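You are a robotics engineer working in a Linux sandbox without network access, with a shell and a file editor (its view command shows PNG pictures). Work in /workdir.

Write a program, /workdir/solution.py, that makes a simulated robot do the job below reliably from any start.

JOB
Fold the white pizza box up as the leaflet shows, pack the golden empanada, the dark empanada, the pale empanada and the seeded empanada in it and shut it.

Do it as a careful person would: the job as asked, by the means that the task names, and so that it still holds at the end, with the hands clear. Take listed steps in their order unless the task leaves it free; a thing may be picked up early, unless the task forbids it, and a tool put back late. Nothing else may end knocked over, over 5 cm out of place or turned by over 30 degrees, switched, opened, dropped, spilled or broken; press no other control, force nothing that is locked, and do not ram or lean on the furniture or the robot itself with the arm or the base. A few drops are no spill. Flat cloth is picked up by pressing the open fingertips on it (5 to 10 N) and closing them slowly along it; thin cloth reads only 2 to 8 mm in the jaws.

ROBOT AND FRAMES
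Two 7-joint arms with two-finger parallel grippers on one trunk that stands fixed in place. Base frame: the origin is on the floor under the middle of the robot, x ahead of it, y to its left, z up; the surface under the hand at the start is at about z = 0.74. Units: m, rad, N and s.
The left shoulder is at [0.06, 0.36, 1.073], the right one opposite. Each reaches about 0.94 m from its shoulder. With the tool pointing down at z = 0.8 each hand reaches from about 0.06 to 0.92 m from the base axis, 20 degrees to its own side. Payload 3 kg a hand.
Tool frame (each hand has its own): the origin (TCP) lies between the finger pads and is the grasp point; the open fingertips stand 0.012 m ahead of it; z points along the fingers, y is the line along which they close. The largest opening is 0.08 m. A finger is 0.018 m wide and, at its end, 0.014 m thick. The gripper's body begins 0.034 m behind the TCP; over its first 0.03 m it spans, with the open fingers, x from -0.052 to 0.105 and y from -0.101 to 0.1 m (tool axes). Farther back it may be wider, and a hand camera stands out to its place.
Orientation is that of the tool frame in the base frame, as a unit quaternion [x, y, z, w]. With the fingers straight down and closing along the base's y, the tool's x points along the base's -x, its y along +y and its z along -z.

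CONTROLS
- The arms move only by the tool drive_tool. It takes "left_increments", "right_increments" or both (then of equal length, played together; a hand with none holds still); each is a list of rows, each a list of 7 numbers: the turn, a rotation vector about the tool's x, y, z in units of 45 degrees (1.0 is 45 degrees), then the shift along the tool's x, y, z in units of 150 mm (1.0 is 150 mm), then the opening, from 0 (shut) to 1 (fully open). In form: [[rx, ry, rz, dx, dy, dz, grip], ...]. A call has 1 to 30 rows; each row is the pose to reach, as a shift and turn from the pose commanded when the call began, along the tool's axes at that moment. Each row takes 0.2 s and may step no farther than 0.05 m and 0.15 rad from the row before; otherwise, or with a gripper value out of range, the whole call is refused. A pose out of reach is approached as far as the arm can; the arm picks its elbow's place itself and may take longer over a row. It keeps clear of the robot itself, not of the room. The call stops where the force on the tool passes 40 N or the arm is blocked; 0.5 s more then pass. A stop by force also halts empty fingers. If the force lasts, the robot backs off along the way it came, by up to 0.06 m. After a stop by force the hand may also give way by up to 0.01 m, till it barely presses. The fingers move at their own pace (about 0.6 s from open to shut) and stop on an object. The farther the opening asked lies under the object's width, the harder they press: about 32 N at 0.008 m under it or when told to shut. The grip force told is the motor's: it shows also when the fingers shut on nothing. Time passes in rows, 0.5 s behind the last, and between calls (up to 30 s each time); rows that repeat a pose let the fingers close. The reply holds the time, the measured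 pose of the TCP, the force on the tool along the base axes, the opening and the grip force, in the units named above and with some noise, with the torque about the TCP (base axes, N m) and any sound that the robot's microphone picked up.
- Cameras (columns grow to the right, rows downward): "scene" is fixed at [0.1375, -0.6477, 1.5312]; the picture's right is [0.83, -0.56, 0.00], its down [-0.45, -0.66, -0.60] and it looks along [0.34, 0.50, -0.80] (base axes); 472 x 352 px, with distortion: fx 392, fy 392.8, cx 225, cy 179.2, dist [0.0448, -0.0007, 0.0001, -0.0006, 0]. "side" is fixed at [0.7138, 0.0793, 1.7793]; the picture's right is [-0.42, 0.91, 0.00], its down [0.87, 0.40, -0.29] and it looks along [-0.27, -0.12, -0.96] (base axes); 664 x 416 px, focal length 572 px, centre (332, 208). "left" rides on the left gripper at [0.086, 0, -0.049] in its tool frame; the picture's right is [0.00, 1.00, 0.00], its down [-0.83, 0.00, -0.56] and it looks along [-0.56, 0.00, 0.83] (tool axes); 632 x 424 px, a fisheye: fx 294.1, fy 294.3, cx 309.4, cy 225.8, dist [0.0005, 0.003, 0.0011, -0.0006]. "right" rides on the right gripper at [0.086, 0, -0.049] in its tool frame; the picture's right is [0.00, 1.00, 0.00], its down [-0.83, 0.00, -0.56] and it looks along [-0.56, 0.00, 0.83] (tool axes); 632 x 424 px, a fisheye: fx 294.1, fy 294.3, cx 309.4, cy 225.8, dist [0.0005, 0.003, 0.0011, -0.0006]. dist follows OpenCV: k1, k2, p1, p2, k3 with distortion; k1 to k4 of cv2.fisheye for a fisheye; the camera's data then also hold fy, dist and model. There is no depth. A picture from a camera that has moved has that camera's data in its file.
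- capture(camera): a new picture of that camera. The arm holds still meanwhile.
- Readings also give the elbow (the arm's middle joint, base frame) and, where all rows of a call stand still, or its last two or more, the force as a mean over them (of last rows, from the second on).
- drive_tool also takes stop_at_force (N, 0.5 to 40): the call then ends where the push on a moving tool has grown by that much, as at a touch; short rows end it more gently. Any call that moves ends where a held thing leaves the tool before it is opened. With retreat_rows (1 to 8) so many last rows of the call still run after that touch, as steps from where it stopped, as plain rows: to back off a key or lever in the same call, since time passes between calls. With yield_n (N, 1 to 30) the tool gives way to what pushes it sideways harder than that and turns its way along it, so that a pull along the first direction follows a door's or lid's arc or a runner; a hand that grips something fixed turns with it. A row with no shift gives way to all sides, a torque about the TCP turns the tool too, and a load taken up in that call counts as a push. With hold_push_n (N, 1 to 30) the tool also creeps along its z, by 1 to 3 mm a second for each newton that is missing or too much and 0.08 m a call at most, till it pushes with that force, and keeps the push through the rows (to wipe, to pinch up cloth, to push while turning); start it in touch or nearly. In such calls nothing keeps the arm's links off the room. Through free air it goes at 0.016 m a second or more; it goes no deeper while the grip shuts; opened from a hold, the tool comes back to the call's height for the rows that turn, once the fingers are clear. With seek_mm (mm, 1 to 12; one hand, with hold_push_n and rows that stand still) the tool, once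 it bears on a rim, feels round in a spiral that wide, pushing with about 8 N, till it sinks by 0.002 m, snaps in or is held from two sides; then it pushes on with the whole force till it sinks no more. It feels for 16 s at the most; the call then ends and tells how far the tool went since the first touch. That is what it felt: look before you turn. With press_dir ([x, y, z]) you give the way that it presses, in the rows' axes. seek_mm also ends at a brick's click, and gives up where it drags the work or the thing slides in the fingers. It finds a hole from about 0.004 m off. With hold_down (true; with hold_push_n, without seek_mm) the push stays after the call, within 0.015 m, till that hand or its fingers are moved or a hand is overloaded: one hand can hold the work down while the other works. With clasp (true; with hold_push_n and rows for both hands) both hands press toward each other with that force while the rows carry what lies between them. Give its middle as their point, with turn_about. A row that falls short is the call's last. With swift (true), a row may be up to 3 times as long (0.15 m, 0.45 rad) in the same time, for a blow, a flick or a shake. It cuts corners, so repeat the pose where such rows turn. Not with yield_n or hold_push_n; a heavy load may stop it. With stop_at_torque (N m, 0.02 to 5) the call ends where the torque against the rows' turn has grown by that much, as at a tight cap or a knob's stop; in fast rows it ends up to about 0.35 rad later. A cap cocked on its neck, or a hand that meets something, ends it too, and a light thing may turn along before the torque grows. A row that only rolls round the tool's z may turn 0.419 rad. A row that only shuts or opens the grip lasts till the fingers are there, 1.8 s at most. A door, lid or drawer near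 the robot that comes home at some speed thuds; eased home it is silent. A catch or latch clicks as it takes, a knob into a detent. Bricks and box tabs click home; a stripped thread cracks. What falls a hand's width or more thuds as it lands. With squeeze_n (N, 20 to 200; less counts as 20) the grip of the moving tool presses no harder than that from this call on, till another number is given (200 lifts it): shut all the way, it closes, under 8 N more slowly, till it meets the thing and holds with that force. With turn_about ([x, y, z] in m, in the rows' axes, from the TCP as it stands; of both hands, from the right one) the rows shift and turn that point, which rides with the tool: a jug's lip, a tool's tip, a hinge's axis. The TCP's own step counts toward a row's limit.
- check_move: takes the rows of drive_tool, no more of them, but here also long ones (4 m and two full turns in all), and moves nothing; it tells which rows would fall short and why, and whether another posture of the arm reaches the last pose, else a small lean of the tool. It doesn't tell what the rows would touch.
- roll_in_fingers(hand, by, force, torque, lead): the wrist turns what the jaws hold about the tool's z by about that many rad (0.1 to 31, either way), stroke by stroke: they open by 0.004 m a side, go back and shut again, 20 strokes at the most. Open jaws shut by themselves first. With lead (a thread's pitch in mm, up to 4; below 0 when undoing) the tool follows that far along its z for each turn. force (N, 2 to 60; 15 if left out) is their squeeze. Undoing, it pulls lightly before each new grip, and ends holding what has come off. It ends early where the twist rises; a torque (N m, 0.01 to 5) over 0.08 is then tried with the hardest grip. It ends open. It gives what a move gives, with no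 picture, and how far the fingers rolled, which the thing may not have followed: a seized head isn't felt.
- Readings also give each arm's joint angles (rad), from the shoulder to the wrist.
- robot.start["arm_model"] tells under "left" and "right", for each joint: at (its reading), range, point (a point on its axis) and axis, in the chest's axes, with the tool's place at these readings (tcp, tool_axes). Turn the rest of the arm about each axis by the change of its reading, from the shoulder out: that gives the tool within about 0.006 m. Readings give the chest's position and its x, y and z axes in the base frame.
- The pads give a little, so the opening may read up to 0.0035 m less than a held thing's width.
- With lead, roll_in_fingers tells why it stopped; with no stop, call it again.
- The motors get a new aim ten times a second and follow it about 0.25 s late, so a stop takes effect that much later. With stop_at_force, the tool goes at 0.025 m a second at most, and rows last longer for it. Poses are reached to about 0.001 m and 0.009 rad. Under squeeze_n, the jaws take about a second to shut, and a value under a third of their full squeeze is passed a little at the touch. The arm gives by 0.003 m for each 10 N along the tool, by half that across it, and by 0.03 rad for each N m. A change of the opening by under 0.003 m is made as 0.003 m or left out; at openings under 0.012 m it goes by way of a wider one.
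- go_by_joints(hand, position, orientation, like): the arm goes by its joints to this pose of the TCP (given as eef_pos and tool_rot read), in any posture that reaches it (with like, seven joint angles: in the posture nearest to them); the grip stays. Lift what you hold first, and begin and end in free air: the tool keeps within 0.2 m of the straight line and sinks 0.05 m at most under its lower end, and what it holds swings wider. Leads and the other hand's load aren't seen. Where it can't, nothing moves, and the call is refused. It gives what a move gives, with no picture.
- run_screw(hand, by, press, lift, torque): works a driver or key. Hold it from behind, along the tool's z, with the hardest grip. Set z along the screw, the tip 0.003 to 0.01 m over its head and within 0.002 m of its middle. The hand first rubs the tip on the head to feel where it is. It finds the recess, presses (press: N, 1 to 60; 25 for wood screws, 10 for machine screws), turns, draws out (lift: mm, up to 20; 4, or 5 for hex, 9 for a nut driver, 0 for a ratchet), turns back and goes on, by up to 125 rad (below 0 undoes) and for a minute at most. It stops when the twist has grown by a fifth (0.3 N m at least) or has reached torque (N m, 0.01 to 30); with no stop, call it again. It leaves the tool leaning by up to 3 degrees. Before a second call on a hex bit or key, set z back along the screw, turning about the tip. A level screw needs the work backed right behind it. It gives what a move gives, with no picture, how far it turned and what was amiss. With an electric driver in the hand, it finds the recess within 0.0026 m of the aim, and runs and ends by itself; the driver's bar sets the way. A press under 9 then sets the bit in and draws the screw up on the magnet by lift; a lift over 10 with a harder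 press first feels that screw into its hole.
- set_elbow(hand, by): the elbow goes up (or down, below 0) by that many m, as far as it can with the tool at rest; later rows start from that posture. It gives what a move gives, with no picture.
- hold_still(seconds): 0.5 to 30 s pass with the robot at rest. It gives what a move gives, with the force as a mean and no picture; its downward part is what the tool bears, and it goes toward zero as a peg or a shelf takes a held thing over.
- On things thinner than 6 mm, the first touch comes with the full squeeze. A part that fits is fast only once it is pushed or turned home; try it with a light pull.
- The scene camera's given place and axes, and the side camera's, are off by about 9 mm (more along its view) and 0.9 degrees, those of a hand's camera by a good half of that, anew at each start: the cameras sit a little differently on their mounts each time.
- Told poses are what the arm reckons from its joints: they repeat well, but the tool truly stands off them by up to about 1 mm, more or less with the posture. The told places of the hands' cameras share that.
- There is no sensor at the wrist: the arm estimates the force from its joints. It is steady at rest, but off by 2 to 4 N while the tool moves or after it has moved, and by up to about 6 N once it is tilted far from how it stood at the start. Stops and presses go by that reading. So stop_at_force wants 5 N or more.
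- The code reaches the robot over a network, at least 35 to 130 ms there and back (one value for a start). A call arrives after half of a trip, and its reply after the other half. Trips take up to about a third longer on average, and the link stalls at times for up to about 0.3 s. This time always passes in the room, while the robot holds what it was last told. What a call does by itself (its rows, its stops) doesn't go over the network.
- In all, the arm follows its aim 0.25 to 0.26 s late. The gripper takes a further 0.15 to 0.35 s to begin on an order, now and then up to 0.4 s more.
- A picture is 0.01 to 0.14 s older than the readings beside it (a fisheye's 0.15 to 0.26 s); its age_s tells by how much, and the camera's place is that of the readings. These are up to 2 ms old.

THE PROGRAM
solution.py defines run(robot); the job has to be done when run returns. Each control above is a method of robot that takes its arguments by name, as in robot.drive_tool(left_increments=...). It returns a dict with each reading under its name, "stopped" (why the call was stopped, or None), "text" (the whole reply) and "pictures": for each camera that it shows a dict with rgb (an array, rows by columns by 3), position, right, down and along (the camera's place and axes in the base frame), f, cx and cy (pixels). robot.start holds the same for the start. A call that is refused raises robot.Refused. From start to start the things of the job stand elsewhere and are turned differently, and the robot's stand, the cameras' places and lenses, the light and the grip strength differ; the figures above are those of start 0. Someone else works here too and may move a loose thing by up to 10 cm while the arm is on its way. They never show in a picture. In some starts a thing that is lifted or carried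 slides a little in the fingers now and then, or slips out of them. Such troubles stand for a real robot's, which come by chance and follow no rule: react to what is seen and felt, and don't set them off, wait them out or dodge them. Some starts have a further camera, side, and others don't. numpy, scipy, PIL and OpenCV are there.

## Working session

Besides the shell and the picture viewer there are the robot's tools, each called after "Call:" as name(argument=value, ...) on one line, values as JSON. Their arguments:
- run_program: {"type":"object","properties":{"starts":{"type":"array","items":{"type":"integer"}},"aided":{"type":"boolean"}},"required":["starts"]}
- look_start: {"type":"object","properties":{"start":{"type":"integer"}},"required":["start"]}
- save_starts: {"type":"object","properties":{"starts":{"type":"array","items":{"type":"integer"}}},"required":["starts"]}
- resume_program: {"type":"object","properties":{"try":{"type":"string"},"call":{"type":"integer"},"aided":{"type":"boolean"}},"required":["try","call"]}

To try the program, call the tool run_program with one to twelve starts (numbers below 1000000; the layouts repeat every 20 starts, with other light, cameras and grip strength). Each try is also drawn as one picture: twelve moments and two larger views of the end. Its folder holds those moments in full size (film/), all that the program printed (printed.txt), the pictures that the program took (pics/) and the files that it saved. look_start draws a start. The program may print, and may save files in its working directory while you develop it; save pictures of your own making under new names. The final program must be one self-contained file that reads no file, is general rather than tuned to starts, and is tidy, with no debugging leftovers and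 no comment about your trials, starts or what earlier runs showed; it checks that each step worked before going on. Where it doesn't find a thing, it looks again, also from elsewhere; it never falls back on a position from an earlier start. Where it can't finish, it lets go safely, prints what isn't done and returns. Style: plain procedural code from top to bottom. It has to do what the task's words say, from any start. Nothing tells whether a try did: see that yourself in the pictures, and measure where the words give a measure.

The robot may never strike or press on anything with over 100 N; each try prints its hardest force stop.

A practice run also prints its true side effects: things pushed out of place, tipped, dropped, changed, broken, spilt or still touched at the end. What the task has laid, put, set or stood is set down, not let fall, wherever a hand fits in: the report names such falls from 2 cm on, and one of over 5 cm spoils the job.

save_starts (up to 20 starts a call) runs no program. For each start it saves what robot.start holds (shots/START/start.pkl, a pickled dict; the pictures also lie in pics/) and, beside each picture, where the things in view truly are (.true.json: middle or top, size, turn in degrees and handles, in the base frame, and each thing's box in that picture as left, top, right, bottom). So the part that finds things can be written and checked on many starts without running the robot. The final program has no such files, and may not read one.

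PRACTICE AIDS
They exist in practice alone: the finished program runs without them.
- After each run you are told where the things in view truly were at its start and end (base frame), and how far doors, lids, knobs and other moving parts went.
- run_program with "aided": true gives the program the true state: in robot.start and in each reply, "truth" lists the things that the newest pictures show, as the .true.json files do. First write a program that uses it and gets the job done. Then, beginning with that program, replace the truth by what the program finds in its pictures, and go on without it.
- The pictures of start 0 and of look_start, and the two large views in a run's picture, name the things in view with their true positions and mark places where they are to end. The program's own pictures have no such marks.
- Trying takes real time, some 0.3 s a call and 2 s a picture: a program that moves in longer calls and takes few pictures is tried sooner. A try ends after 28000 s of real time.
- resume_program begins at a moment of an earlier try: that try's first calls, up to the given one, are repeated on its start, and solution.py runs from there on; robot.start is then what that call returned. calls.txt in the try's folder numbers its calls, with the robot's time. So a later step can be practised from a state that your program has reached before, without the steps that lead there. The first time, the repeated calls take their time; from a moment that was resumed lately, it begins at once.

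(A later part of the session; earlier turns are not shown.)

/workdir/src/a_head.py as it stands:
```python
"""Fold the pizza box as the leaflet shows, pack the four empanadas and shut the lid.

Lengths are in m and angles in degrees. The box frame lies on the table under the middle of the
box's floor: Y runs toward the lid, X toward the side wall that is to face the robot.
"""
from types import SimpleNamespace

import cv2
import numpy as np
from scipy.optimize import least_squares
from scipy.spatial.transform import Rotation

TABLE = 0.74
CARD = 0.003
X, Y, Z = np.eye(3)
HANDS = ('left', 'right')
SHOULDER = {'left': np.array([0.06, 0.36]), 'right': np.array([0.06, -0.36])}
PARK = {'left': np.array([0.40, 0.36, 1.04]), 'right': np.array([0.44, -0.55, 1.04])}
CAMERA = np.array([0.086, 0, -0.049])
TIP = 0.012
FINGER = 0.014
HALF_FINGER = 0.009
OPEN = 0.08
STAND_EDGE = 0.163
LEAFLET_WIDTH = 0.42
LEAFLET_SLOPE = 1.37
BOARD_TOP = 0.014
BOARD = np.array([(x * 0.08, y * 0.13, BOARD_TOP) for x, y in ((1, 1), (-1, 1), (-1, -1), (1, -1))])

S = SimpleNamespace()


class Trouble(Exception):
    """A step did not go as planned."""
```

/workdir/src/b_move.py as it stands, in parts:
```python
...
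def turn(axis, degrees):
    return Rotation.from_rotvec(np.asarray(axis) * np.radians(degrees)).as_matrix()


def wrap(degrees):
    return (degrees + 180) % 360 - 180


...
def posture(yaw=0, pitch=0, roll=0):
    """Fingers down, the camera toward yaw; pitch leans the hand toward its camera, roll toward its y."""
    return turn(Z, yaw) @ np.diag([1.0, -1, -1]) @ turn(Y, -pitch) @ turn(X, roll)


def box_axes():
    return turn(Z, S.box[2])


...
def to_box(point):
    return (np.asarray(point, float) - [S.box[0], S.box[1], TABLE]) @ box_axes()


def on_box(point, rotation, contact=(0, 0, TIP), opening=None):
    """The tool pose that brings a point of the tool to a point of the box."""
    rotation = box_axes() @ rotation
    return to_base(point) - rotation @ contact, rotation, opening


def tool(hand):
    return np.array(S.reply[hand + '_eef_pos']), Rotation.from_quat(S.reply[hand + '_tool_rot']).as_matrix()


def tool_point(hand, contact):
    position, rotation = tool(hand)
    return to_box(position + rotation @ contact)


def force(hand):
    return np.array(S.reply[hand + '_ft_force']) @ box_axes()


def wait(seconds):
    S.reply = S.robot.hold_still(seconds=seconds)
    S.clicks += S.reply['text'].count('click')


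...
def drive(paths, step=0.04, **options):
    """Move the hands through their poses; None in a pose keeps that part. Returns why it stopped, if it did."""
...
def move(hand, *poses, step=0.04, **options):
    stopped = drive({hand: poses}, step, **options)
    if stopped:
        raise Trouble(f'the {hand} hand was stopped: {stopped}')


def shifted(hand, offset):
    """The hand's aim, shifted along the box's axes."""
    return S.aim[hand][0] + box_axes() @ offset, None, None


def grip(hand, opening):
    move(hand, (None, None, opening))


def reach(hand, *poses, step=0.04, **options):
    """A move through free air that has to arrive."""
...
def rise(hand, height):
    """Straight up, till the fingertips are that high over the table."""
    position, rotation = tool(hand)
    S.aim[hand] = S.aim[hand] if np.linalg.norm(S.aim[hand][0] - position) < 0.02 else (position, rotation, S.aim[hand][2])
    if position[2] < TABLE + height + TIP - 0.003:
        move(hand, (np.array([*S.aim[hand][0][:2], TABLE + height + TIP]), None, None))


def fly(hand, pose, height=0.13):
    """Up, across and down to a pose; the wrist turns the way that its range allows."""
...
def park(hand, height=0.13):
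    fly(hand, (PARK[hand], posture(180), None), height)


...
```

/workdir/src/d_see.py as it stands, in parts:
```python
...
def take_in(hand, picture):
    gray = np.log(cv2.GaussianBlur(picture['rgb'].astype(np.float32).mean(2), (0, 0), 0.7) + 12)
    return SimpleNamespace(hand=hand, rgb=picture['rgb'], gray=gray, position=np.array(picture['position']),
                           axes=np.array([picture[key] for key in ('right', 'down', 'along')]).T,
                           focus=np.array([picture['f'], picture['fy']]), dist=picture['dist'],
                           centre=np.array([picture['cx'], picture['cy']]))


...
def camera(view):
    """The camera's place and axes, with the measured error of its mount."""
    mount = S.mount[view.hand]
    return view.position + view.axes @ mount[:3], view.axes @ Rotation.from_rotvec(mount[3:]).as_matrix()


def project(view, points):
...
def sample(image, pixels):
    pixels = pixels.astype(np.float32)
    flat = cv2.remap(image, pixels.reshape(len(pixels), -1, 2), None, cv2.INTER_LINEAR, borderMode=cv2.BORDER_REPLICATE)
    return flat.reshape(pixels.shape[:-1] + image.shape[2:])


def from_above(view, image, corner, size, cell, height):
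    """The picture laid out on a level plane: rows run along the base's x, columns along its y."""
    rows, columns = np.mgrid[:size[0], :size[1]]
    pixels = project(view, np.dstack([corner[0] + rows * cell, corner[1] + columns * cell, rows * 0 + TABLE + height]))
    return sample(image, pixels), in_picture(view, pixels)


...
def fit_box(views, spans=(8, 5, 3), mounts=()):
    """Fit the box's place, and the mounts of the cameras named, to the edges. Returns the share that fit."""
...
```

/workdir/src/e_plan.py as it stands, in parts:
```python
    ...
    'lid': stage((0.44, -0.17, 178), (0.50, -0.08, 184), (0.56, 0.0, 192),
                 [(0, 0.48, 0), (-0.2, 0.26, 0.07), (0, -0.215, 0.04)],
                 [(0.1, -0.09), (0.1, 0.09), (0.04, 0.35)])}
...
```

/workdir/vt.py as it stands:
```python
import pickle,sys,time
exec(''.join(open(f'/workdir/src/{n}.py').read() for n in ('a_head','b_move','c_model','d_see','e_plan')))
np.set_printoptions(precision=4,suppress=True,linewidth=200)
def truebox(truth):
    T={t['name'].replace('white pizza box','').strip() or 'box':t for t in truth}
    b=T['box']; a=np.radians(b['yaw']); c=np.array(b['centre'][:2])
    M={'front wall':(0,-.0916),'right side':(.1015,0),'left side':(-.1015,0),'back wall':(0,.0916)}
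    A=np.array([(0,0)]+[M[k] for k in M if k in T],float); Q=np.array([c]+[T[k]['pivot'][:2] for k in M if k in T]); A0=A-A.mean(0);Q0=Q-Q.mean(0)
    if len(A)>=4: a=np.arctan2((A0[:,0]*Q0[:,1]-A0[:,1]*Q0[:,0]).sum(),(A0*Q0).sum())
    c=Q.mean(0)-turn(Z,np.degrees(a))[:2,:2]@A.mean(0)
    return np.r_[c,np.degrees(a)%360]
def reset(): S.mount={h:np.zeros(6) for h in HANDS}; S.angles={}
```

```bash
cd /workdir && python3 - <<'E'
s=open('src/e_plan.py').read()
s=s.replace("[(0, 0.48, 0), (-0.2, 0.26, 0.07), (0, -0.215, 0.04)]","[(0, 0.48, 0), (-0.2, 0.26, 0.07), (0, -0.11, 0)]")
open('src/e_plan.py','w').write(s)
s=open('src/a_head.py').read().replace("OPEN = 0.08\n","OPEN = 0.08\nSTIFFNESS = 2700\n")
open('src/a_head.py','w').write(s)
E
cat > src/g_fold.py <<'E'


# ---------------------------------------------------------------- holding and sliding the box

def hover(hand, point, rotation, contact=(0, 0, TIP), opening=0):
    fly(hand, on_box((point[0], point[1], max(point[2] + 0.02, 0.075)), rotation, contact, opening), ceiling())


def come_down(hand, point, rotation, contact=(0, 0, TIP)):
    move(hand, on_box(point, rotation, contact), stop_at_force=10)


def press(hand, point, rotation, contact, newtons):
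    """Come down on the card and press on it with about that force."""
    come_down(hand, point + Z * 0.005, rotation, contact)
    free = force(hand)[2]
    move(hand, shifted(hand, -Z * (0.005 + 0.7 * newtons / STIFFNESS)), step=0.003)
    for _ in range(4):
        lack = newtons - (force(hand)[2] - free)
        if lack < max(0.15 * newtons, 1.5):
            return
        move(hand, shifted(hand, -Z * min(lack / STIFFNESS, 0.004)))
    raise Trouble(f'the {hand} hand feels no card under it')


def holding(hand, point, yaw, pitch, newtons, opening=0):
    """How a hand that leans out of the other's way holds the box down."""
    return SimpleNamespace(hand=hand, point=np.array(point), rotation=posture(yaw, pitch), newtons=newtons,
                           contact=np.array([HALF_FINGER * np.sign(pitch), 0, TIP]), opening=opening)


def other(hand):
    return HANDS[hand == 'left']


def take_places(holder, point, rotation, contact=(0, 0, TIP), opening=0):
    """One hand holds the box down; the other waits over a point and sees that the box is where it was."""
    for hand in ('right', 'left'):
        if hand == holder.hand:
            hover(hand, holder.point, holder.rotation, holder.contact, holder.opening)
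        else:
            hover(hand, point, rotation, contact, opening)
    press(holder.hand, holder.point, holder.rotation, holder.contact, holder.newtons)
    check_box(other(holder.hand))


def let_go():
    """Both hands come away from the box, the left one to its parking place."""
    for hand in HANDS:
        width = S.reply[hand + '_width']
        if width > 0.002 and S.aim[hand][2] < width - 0.0015:
            drive({hand: [(None, None, width + 0.016)]})
    for hand in sorted(HANDS, key=lambda hand: -tool(hand)[0][2]):
        rise(hand, ceiling())
    park('left', ceiling())


def slide(way):
    """Slide the box along a way, or its first part, with the fingertips of both hands pressed on it."""
    way = way[np.abs(way[:, 2] - way[0, 2]) < 55]
    if max(S.angles.values()) < 20:
        twist = 180 - (way[0, 2] + way[-1, 2]) / 2
        points = {hand: turn(Z, twist) @ (s * 0.045, -s * 0.118, CARD) for hand, s in zip(HANDS, (1, -1))}
    else:
        twist = 0
        front = (0, -0.088, WALL_TOP) if S.angles['inner'] > 80 else (0, -0.07 if S.angles['front'] > 5 else -0.12, CARD)
        points = {'left': np.array(front), 'right': np.array((-0.04, 0.2, CARD))}
    take_places(holding('left', points['left'], twist, 0, 6), points['right'], posture(twist))
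    press('right', points['right'], posture(twist), Z * TIP, 6)
    grips = {hand: (to_box(S.aim[hand][0]), box_axes().T @ S.aim[hand][1]) for hand in HANDS}
    paths = {hand: [] for hand in HANDS}
    for S.box in way[1:]:
        for hand in HANDS:
            paths[hand].append(on_box(*grips[hand], contact=(0, 0, 0)))
    if drive(paths, step=0.014):
        raise Trouble('the box does not slide')


# ---------------------------------------------------------------- folding

FOLDS = {
    'near wall': (0, -90, holding('right', (-0.055, 0, CARD), 0, -40, 26)),
    'far wall': (0, 90, holding('left', (0.038, 0, CARD), 0, 20, 26)),
    'near wing': (0.215, -90, holding('right', (-0.05, 0.215, CARD), 0, -40, 26)),
    'far wing': (0.215, 90, holding('left', (0.038, 0.215, CARD), 0, 20, 26)),
    'flap': (0, 0, holding('left', (0, 0.185, CARD), -90, 22, 26))}


def lift_edge(hand, crease, out, length, rotation, contact, newtons, angle):
    """Press a finger's back against the edge of a lying panel and take it up along its arc. Returns the crease as felt."""
    def spot(beyond, height):
        return on_box(crease + out * (length + beyond) + Z * height, rotation, contact)

    press(hand, crease + out * (length - 0.012) + Z * CARD, rotation, contact, 8)
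    top = tool_point(hand, contact)[2]
    height = top - 0.0016
    move(hand, spot(-0.012, top + 0.004), spot(0.006, top + 0.004), spot(0.006, height), step=0.006)
    for _ in range(3):
        miss = height - tool_point(hand, contact)[2]
        if abs(miss) < 0.00025:
            break
        move(hand, shifted(hand, Z * miss))
    free = force(hand) @ out
    if drive({hand: [shifted(hand, -out * 0.012)], other(hand): [shifted(other(hand), out * 0.003)]}, step=0.004):
        raise Trouble('the finger is stopped short of the edge')
    for _ in range(4):
        push = force(hand) @ out - free
        if push > newtons - 1.5:
            break
        move(hand, shifted(hand, -out * min(0.004, (newtons - push) / 1200)))
    else:
        raise Trouble('the finger finds no edge')
    felt = tool_point(hand, contact) * [1, 1, 0] - out * length
    radius = length - (to_box(tool(hand)[0]) - to_box(S.aim[hand][0])) @ out
    move(hand, *(shifted(hand, radius * (out * (np.cos(a) - 1) + Z * np.sin(a)))
                 for a in np.radians(np.arange(5, angle + 1, 5))))
    return felt


def fold_up(name, angle):
    """Fold a wall, a wing or the flap over to that angle and hold it there, so that it springs back upright."""
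    place, yaw, holder = FOLDS[name]
    hand, panel, rotation, rest = other(holder.hand), PANELS[name], posture(yaw), S.angles[name]
    out, crease = panel.out, panel.crease * [1, 1, 0] + Y * place
    length = ((panel.outline - panel.crease) @ out).max()
    back = np.array([0, FINGER, TIP])

    def on_face(degrees):
        """The fingertip on the panel's outer face. Past upright the fingers open, which keeps the hands apart."""
        radius, (sine, cosine) = length - 0.011, (np.sin(np.radians(degrees)), np.cos(np.radians(degrees)))
        opening = min(OPEN, max(0, -2.4 * radius * cosine))
        point = crease + out * (radius * cosine + CARD / 2 * sine) + Z * (radius * sine + CARD / 2 * (1 - cosine))
        return on_box(point, rotation, back + Y * opening / 2, opening)

    def on_edge(degrees, beyond):
        sine, cosine = np.sin(np.radians(degrees)), np.cos(np.radians(degrees))
        return crease + out * (length * cosine + beyond) + Z * max(length * sine - 0.008, 0.002)

    if rest < 6:
        take_places(holder, crease + out * (length - 0.012), rotation, back)
        crease = lift_edge(hand, crease, out, length, rotation, back, 12, 65)
    else:
        take_places(holder, on_edge(min(rest, 90), 0.012), rotation, back)
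        come_down(hand, on_edge(min(rest, 90), 0.012), rotation, back)
        move(hand, *(on_box(on_edge(degrees, -0.002), rotation, back) for degrees in np.arange(min(rest, 65), 66, 5)))
    move(hand, *map(on_face, np.repeat((85, *np.linspace(99, angle, 7)), 2)), step=0.006)
    wait(8)
    move(hand, *((*on_face(degrees)[:2], None) for degrees in [angle] if False), *(
        on_box(to_box(on_face(degrees)[0]) + out * (S.aim[hand][2] - on_face(degrees)[2]) / 2, rotation, (0, 0, 0))
        for degrees in np.arange(angle - 10, 0.6 * angle - 18, -10)))
    S.angles[name] = S.spring * angle


def fold_ear(name, angle):
    """Take an ear by its faces and turn it about its crease; hold it there, so that it springs back square."""
    side, end, _ = name.split()
    s, e = SIDES[side], ENDS[end]
    holder = (holding('right', (0, 0.135, CARD), -90, -40, 20, OPEN) if end == 'front' else
              holding('left', (0, -0.135, CARD), -90, 25, 20, OPEN))
    hand, rest = other(holder.hand), S.angles[name]
    lean = turn(Y, s * (90 - S.angles[side + ' wall']))
    crease = PANELS[side + ' wall'].crease + Y * e * 0.088 + lean @ Z * 0.027
    yaw = -90 if end == 'front' or side == 'near' else 90

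    def on_ear(degrees):
        swing = lean @ turn(Z, s * e * degrees)
        return crease + swing @ Y * e * 0.044, swing @ posture(yaw)

    take_places(holder, *on_ear(rest), opening=0.04)
    come_down(hand, *on_ear(rest))
    grip(hand, 0.005)
    move(hand, *(on_box(*on_ear(degrees)) for degrees in np.linspace(rest, angle, 24)[1:]))
    wait(8)
    S.angles[name] = S.spring * angle
    for degrees in np.linspace(angle, 0.6 * angle - 5, 4)[1:]:
        drive({hand: [on_box(*on_ear(degrees + k)) for k in (14, 7, 0)]})
    grip(hand, 0.02)


def over_front(y, z, roll, opening, touch):
    """The left hand across the front wall, with its inner finger's back or pad, or its outer finger's pad, at a point."""
    offset = {'back': -opening / 2 - FINGER, 'pad': -opening / 2, 'outer pad': opening / 2}[touch]
    return on_box((0, y, z), posture(0, 0, roll), (0, offset, TIP), opening)


def fold_front():
    """Raise the front wall, roll its top and the inner wall over the ears, and pinch the tabs to their slots."""
    crease, length, back = PANELS['front'].crease * [1, 1, 0], 0.106, np.array([0, -FINGER, TIP])
    holder = holding('right', (0, 0.086, CARD), -90, -50, 24, 0.032)
    take_places(holder, crease - Y * (length - 0.012), posture(), back)
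    if S.angles['front'] < 12:
        crease = lift_edge('left', crease, -Y, length, posture(), back, 8, 70)
        wait(3)
        move('left', *(on_box(crease + (length + 0.004) * turn(X, -degrees) @ -Y + Z * 0.0015, posture(), back)
                       for degrees in (60, 50)))
        move('left', shifted('left', Z * 0.04))
        S.angles['front'] = 27
    arc = []
    for degrees in (27, 35, 45, 55, 65, 75, 82, 88, 91):
        sine, cosine, overlap = np.sin(np.radians(degrees)), np.cos(np.radians(degrees)), 0.017 - degrees * 8e-5
        arc.append(over_front(-0.0916 - length * cosine - CARD / 2 * sine - overlap * 0.17 * (degrees < 80),
                              CARD / 2 + length * sine - overlap, 10, 0.045, 'back'))
    reach('left', over_front(-0.205, 0.11, 10, 0.045, 'back'))
    move('left', over_front(-0.2, 0.035, 10, 0.045, 'back'), stop_at_force=10)
    move('left', *arc, step=0.008)
    wait(6)
    S.angles.update(front=50, top=50, inner=35)
    for pose in ((-0.087, 0.095, 20, 0.045, 'back'), (-0.076, 0.092, 30, 0.045, 'back'), (-0.068, 0.085, 35, 0.045, 'back'),
                 (-0.077, 0.071, 35, 0.045, 'pad'), (-0.076, 0.064, 30, 0.045, 'pad'), (-0.075, 0.057, 20, 0.045, 'pad'),
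                 (-0.074, 0.05, 10, 0.036, 'pad'), (-0.073, 0.04, 0, 0.03, 'pad'), (-0.073, 0.028, 0, 0.03, 'pad'),
                 (-0.073, 0.016, 0, 0.024, 'pad'), (-0.094, 0.015, 0, 0.016, 'outer pad')):
        move('left', over_front(*pose), step=0.008)
    for roll in (0, 4, 8, 12, 8, 4, 0, -4, 0) * 3:
        move('left', (*over_front(-0.0933, 0.0175, roll, S.reply['left_width'], 'outer pad')[:2], 0), step=0.004)
        if roll == 0 and S.reply['left_width'] < 0.011:
            break
    else:
        raise Trouble('the inner wall does not go home')
    move('left', over_front(-0.103, 0.017, 0, 0.03, 'outer pad'))
    S.angles.update(front=90, top=81, inner=98)
    rise('left', 0.075)
    reach('left', on_box((0, -0.088, 0.075), posture(), opening=0))
    press('left', np.array((0, -0.088, WALL_TOP)), posture(), Z * TIP, 14)
    wait(2)
E
cat > src/h_lid.py <<'E'


# ---------------------------------------------------------------- the lid

def lift_lid():
    """Take the lid by a wing and lift it, so that it stays far enough off the table for a finger."""
    def on_wing(degrees):
        return PANELS['back'].crease + turn(X, degrees) @ (-0.097, 0.168, 0.034), posture(90, -0.45 * degrees), (0, 0, 0)

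    rest = S.angles['back'] + S.angles['lid']
    take_places(holding('left', (0, -0.09, WALL_TOP), -90, 20, 18), on_wing(rest)[0] + Z * 0.03, *on_wing(rest)[1:], 0.032)
    come_down('right', *on_wing(rest))
    grip('right', 0)
    if S.reply['right_width'] < 0.0015:
        raise Trouble('the fingers missed the wing')
    move('right', *(on_box(*on_wing(degrees)) for degrees in np.linspace(rest, 64, 16)[1:]))
    wait(6)
    S.angles.update(back=19, lid=0)
    drive({'right': [on_box(*on_wing(degrees)) for degrees in np.linspace(64, 38, 6)[1:]]})
    grip('right', 0.032)
    move('right', shifted('right', (0, -0.03, 0.05)))


def on_lid(degrees):
    """The right hand's open fingers against the lid's outside, once back wall and lid have turned that far in all."""
    lean = np.interp(degrees, (0, 90, 160, 180), (32, 32, 30, 20))
    crease = PANELS['back'].crease + turn(X, min(degrees, 90)) @ Y * 0.0509
    if degrees < 90 - lean:
        radius, contact = 0.1745, (-HALF_FINGER, 0, -0.006)
    else:
        radius, contact = np.interp(degrees, (100, 135), (0.1565, 0.128)), (-HALF_FINGER, 0, TIP)
    if degrees > 180 - lean:
        radius, contact = radius - 2 * HALF_FINGER, (HALF_FINGER, 0, TIP)
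    return crease + turn(X, degrees) @ (0, radius, -CARD / 2), posture(90, lean), contact


def sweep(first, last, **options):
    count = int(abs(last - first) / 4) + 2
    move('right', *(on_box(*on_lid(degrees)) for degrees in np.linspace(first, last, count)), **options)


def get_under_lid(pitch):
    """Hold the box by its front wall and bring the right fingers under the lid's end. Returns where the sweep begins."""
    first = max(S.angles['back'] + S.angles['lid'] - 10, 9)
    point, rotation, contact = on_lid(first)
    outside = np.array((0, 0.36, point[2]))
    take_places(holding('left', (0, -0.09, WALL_TOP), -90, pitch, 13), outside, rotation, contact, OPEN)
    come_down('right', outside, rotation, contact)
    return first


def raise_back():
    """Stand the back wall up with the lid; let go, it sinks back part of the way."""
    sweep(get_under_lid(20), 92)
    wait(3)
    S.angles.update(back=35, lid=0)
    sweep(92, 22)
    move('right', shifted('right', Y * 0.05))


def shut_lid():
    """Turn the lid over, guide its flap in behind the front wall, and press it down."""
    def guide(y, z):
        return on_box((0, y, z), posture(-90, 42), (-HALF_FINGER, 0, TIP))

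    sweep(get_under_lid(42), 144)
    move('left', shifted('left', (0, -0.005, 0.01)), guide(-0.108, 0.086))
    sweep(144, 160)
    move('left', guide(-0.074, 0.086), step=0.006)
    together = np.linspace(0, 1, 5)[1:]
    if drive({'left': [guide(-0.074 - 0.001 * share, 0.086 - 0.014 * share) for share in together],
              'right': [on_box(*on_lid(160 + 7.5 * share)) for share in together]}):
        raise Trouble('the flap does not go in')
    move('left', guide(-0.115, 0.074), guide(-0.16, 0.14))
    sweep(167.5, 180, stop_at_force=15)
    free = force('right')[2]
    for degrees in (181.5, 183, 184.5):
        if force('right')[2] - free < 8:
            move('right', on_box(*on_lid(degrees)))
    wait(8)
    S.angles.update(back=90, lid=91)
    move('right', shifted('right', Z * 0.03), step=0.006)
E
python3 - <<'E'
s=open('/workdir/src/g_fold.py').read()
a=s.index("    move(hand, *((*on_face(degrees)[:2], None)"); b=s.index("    S.angles[name] = S.spring * angle\n\n\ndef fold_ear")
s=s[:a]+"    move(hand, *(on_face(degrees, S.aim[hand][2]) for degrees in np.arange(angle - 10, 0.6 * angle - 18, -10)))\n"+s[b:]
s=s.replace("def on_face(degrees):","def on_face(degrees, opening=None):").replace("opening = min(OPEN, max(0, -2.4 * radius * cosine))","opening = opening or min(OPEN, max(0, -2.4 * radius * cosine))")
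open('/workdir/src/g_fold.py','w').write(s)
s=open('/workdir/src/a_head.py').read().replace("X, Y, Z =","WALL_TOP = 0.055\nX, Y, Z =")
open('/workdir/src/a_head.py','w').write(s)
E
```

```text
(no output)
```

```bash
cd /workdir && cat > /tmp/t.py <<'E'
exec(open('/workdir/vt.py').read())
rows=[]
for s in (5,6,12,19):
    D=pickle.load(open(f'runs/047_start{s}/data.pkl','rb')); reset()
    V=[take_in(d['hand'],d['pic']) for d in D]; T={t['name']:t for d in D for t in d['truth']}
    S.box=truebox(sum([d['truth'] for d in D],[])); fit_box([V[i] for i in (0,1,2,3,6,7,8)],(12,8,5,3,3),HANDS)
    v=V[5]; row=[]
    tab,ok=from_above(v,v.rgb.astype(np.float32),(0.3,0.0),(100,100),0.005,0); wb=np.median(tab[ok],0); print(s,wb,camera(v)[0])
    for n in ('golden','dark','pale','seeded'):
        e=T[n+' empanada']; y,x=np.mgrid[.05:-.05:-.0004,-.06:.06:.0004]
        P=np.dstack([x,y,x*0])@turn(Z,e['yaw']).T+[*e['centre'][:2],.764]
        im=sample(v.rgb,project(v,P)).copy(); c=im[100:140,100:200].reshape(-1,3)/wb
        bd=np.median(im[5:20].reshape(-1,3),0)/wb
        print('   ',n,np.median(c,0).round(2),'board',bd.round(2))
        cv2.rectangle(im,(40,62),(260,187),(0,255,0),1); row.append(im[:,:,::-1])
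    rows.append(np.hstack(row))
cv2.imwrite('v/b.png',np.vstack(rows))
E
python3 /tmp/t.py
```

```text
5 [139.7979 132.8145 125.3438] [0.4979 0.2277 1.1596]
    golden [1.29 1.   0.69] board [0.92 0.94 0.95]
    dark [1.1  0.69 0.35] board [0.51 0.34 0.26]
    pale [1.31 1.21 1.08] board [0.89 0.9  0.91]
    seeded [1.24 0.93 0.58] board [0.47 0.35 0.29]
6 [182.2188 168.6602 155.1875] [0.5005 0.2208 1.1575]
    golden [1.3  1.04 0.8 ] board [1.05 1.07 1.1 ]
    dark [1.13 0.76 0.48] board [0.59 0.46 0.4 ]
    pale [1.31 1.23 1.14] board [0.98 0.99 1.01]
    seeded [1.25 0.97 0.7 ] board [0.55 0.38 0.3 ]
12 [129.7383 119.9746 109.752 ] [0.4985 0.2247 1.16  ]
    golden [1.36 1.04 0.68] board [0.91 0.93 0.94]
    dark [1.15 0.72 0.35] board [0.57 0.37 0.27]
    pale [1.36 1.28 1.15] board [0.82 0.83 0.84]
    seeded [1.26 0.92 0.56] board [0.47 0.3  0.21]
19 [167.125  159.959  151.1875] [0.5023 0.2186 1.1517]
    golden [1.31 1.04 0.78] board [0.91 0.92 0.94]
    dark [1.15 0.77 0.47] board [0.63 0.43 0.33]
    pale [1.33 1.24 1.14] board [0.86 0.86 0.88]
    seeded [1.25 0.94 0.63] board [0.48 0.31 0.22]
```

View /workdir/v/b.png

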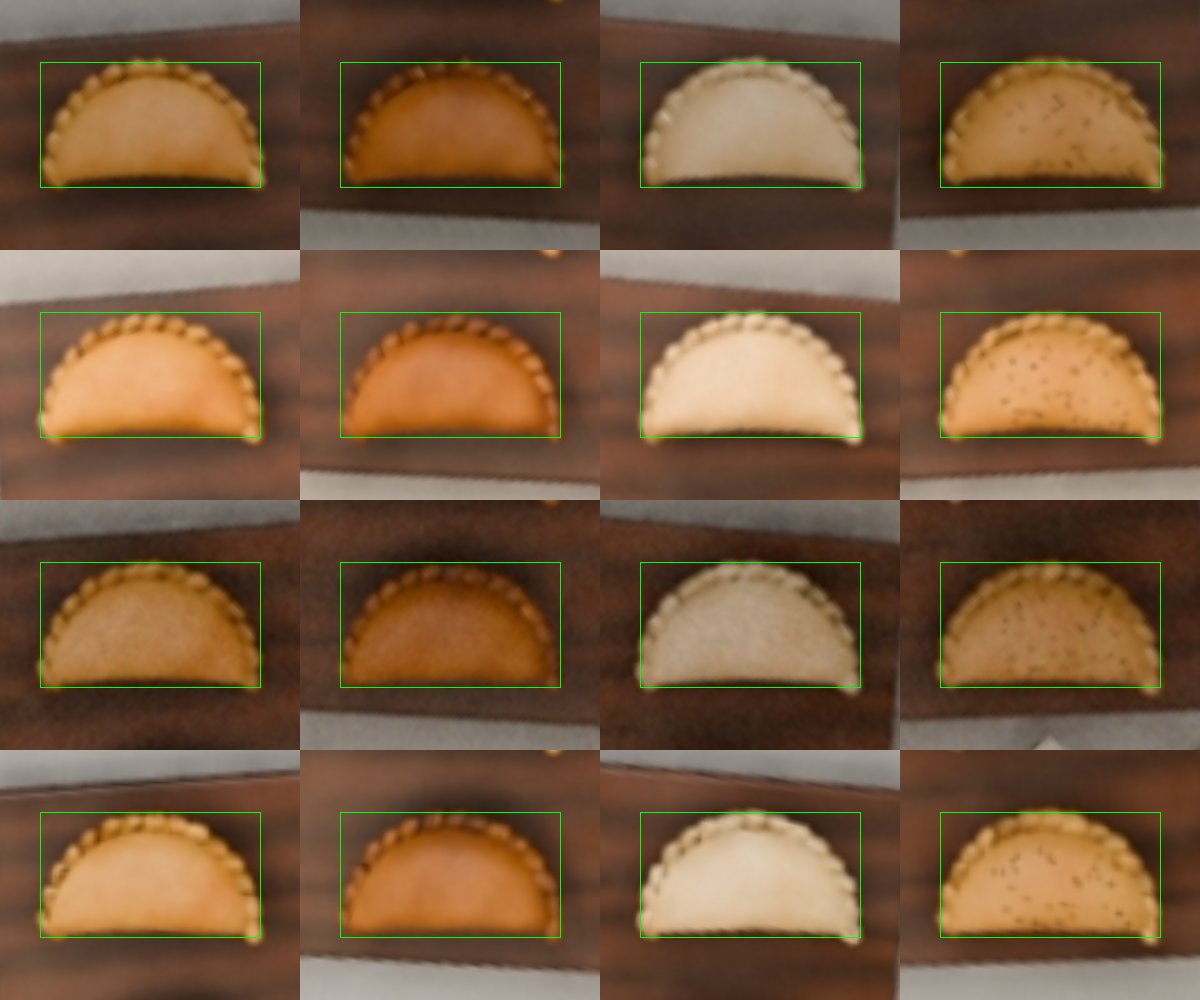

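```bash
cd /workdir && cat >> src/d_see.py <<'E'


def half_moon(yaw, cell):
    """An empanada's outline as a filter: its inside counts for, a band around it against."""
    x, y, _ = np.moveaxis(np.dstack([*np.mgrid[-40:41, -40:41] * cell, np.zeros((81, 81))]) @ turn(Z, yaw), -1, 0)
    beyond = np.maximum((np.hypot(x / 0.0435, (y + 0.022) / 0.047) - 1) * 0.045, -0.022 - y)
    inside = np.clip(0.5 - beyond / cell, 0, 1)
    band = np.clip(0.5 - (beyond - 0.005) / cell, 0, 1) - inside
    return (inside / inside.sum() - 0.6 * band / band.sum()).astype(np.float32)


def find_empanadas(view, middle, extent, height=0.02):
    """The empanadas within that extent of a place: where each lies (x, y, yaw), its tint and how speckled it is."""
    cell = 0.0015
    count = int(2 * (extent + 0.06) / cell)
    corner = np.asarray(middle[:2]) - count * cell / 2
    colour, _ = from_above(view, view.rgb.astype(np.float32), corner, (count, count), cell, height)
    pixels = view.rgb[40:260, 120:-120].reshape(-1, 3).astype(float)
    neutral = pixels[pixels.min(1) > np.maximum(0.76 * pixels.max(1), 0.3 * np.percentile(pixels, 90))]
    white = np.median(neutral / neutral.mean(1)[:, None], axis=0) * np.percentile(neutral.mean(1), 35)
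    red, green, blue = np.moveaxis(cv2.blur(colour, (2, 2), anchor=(0, 0)) * 0 + colour / white, -1, 0)
    pastry = (np.clip((red - blue - 0.04) / 0.1, 0, 1) * np.clip((red - 0.62) / 0.16, 0, 1)).astype(np.float32)
    yaws = np.arange(0, 360, 4)
    scores = np.array([cv2.filter2D(pastry, -1, half_moon(yaw, cell), borderType=cv2.BORDER_CONSTANT) for yaw in yaws])
    found = []
    while scores.max() > 0.5 and len(found) < 6:
        turned, row, column = np.unravel_index(scores.argmax(), scores.shape)
        place = np.array([*(corner + cell * np.array([row, column])), yaws[turned]])
        spot = np.dstack([*np.mgrid[-0.02:0.02:0.001, -0.014:0.01:0.001], np.full((40, 24), TABLE + height + 0.012)])
        spot = project(view, spot @ turn(Z, place[2]).T + [*place[:2], 0])
        crust, shade = np.median(sample(view.rgb, spot) / white, axis=(0, 1)), sample(view.gray, spot)
        found.append(SimpleNamespace(place=place, tint=crust[1] / crust[0], score=scores.max(),
                                     specks=np.percentile(cv2.medianBlur(shade, 5) - shade, 98)))
        scores[:, np.hypot(*(np.mgrid[:count, :count] - np.array([row, column])[:, None, None])) < 0.04 / cell] = 0
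    return found
E
sed -i 's/cv2.blur(colour, (2, 2), anchor=(0, 0)) \* 0 + colour/colour/' src/d_see.py
cat > /tmp/t.py <<'E'
exec(open('/workdir/vt.py').read())
for s in (5,6,12,19):
    D=pickle.load(open(f'runs/047_start{s}/data.pkl','rb')); reset()
    V=[take_in(d['hand'],d['pic']) for d in D]; T={t['name']:t for d in D for t in d['truth']}
    S.box=truebox(sum([d['truth'] for d in D],[])); fit_box([V[i] for i in (0,1,2,3,6,7,8)],(12,8,5,3,3),HANDS)
    for i in (5,):
        t=time.time(); F=find_empanadas(V[i],T['serving board']['centre'],0.25,0.024); print(s,i,len(F),round(time.time()-t,1))
        for f in F:
            n=min(('golden','dark','pale','seeded'),key=lambda n:np.linalg.norm(f.place[:2]-T[n+' empanada']['centre'][:2])); e=T[n+' empanada']
            print('   ',n,((f.place[:2]-e['centre'][:2])*1000).round(1),wrap(f.place[2]-e['yaw']),round(float(f.score),2),round(f.tint,3),round(float(f.specks),3))
E
python3 /tmp/t.py
```

```text
5 5 6 1.6
    seeded [-0.8  2.7] 1.0 0.89 0.73 0.034
    golden [-0.3  1.7] -1.0 0.88 0.749 0.01
    pale [-0.8  2.2] -2.0 0.87 0.9 0.008
    dark [0.7 2.2] 0.0 0.86 0.614 0.018
    pale [-99.8 212.2] 122.0 0.54 0.822 0.004
    pale [-59.3 212.2] 122.0 0.51 0.822 0.003
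6 5 6 1.4
    seeded [-0.7  1.3] 3.0 0.87 0.775 0.041
    dark [-0.3 -1.3] 2.0 0.85 0.66 0.016
    pale [-0.8  0.8] 4.0 0.84 0.927 0.006
    golden [ 1.3 -1.3] -3.0 0.79 0.789 0.012
    dark [-201.2 -200.8] -154.0 0.74 0.539 0.002
    dark [-156.2  -11.7] -162.0 0.68 0.506 0.002
12 5 6 1.5
    golden [-0.8  0.7] 0.0 0.88 0.743 0.014
    seeded [-0.2  0.2] 2.0 0.87 0.733 0.033
    dark [-1.8 -0.3] 1.0 0.87 0.611 0.021
    pale [-2.3  1.7] 3.0 0.86 0.905 0.01
    dark [-208.8  -96.3] -135.0 0.75 0.58 0.026
    golden [-255.8  215.2] -136.0 0.53 0.759 0.009
19 5 6 1.4
    seeded [-1.7  0.3] 3.0 0.87 0.743 0.036
    pale [-1.2 -0.3] 0.0 0.87 0.91 0.006
    golden [-0.3 -0.8] 1.0 0.86 0.773 0.009
    dark [ 0.8 -0.3] -2.0 0.85 0.651 0.014
    dark [-207.8  -19.8] 78.0 0.69 0.546 0.022
    dark [-225.7 -226.8] -102.0 0.66 0.51 0.031
```

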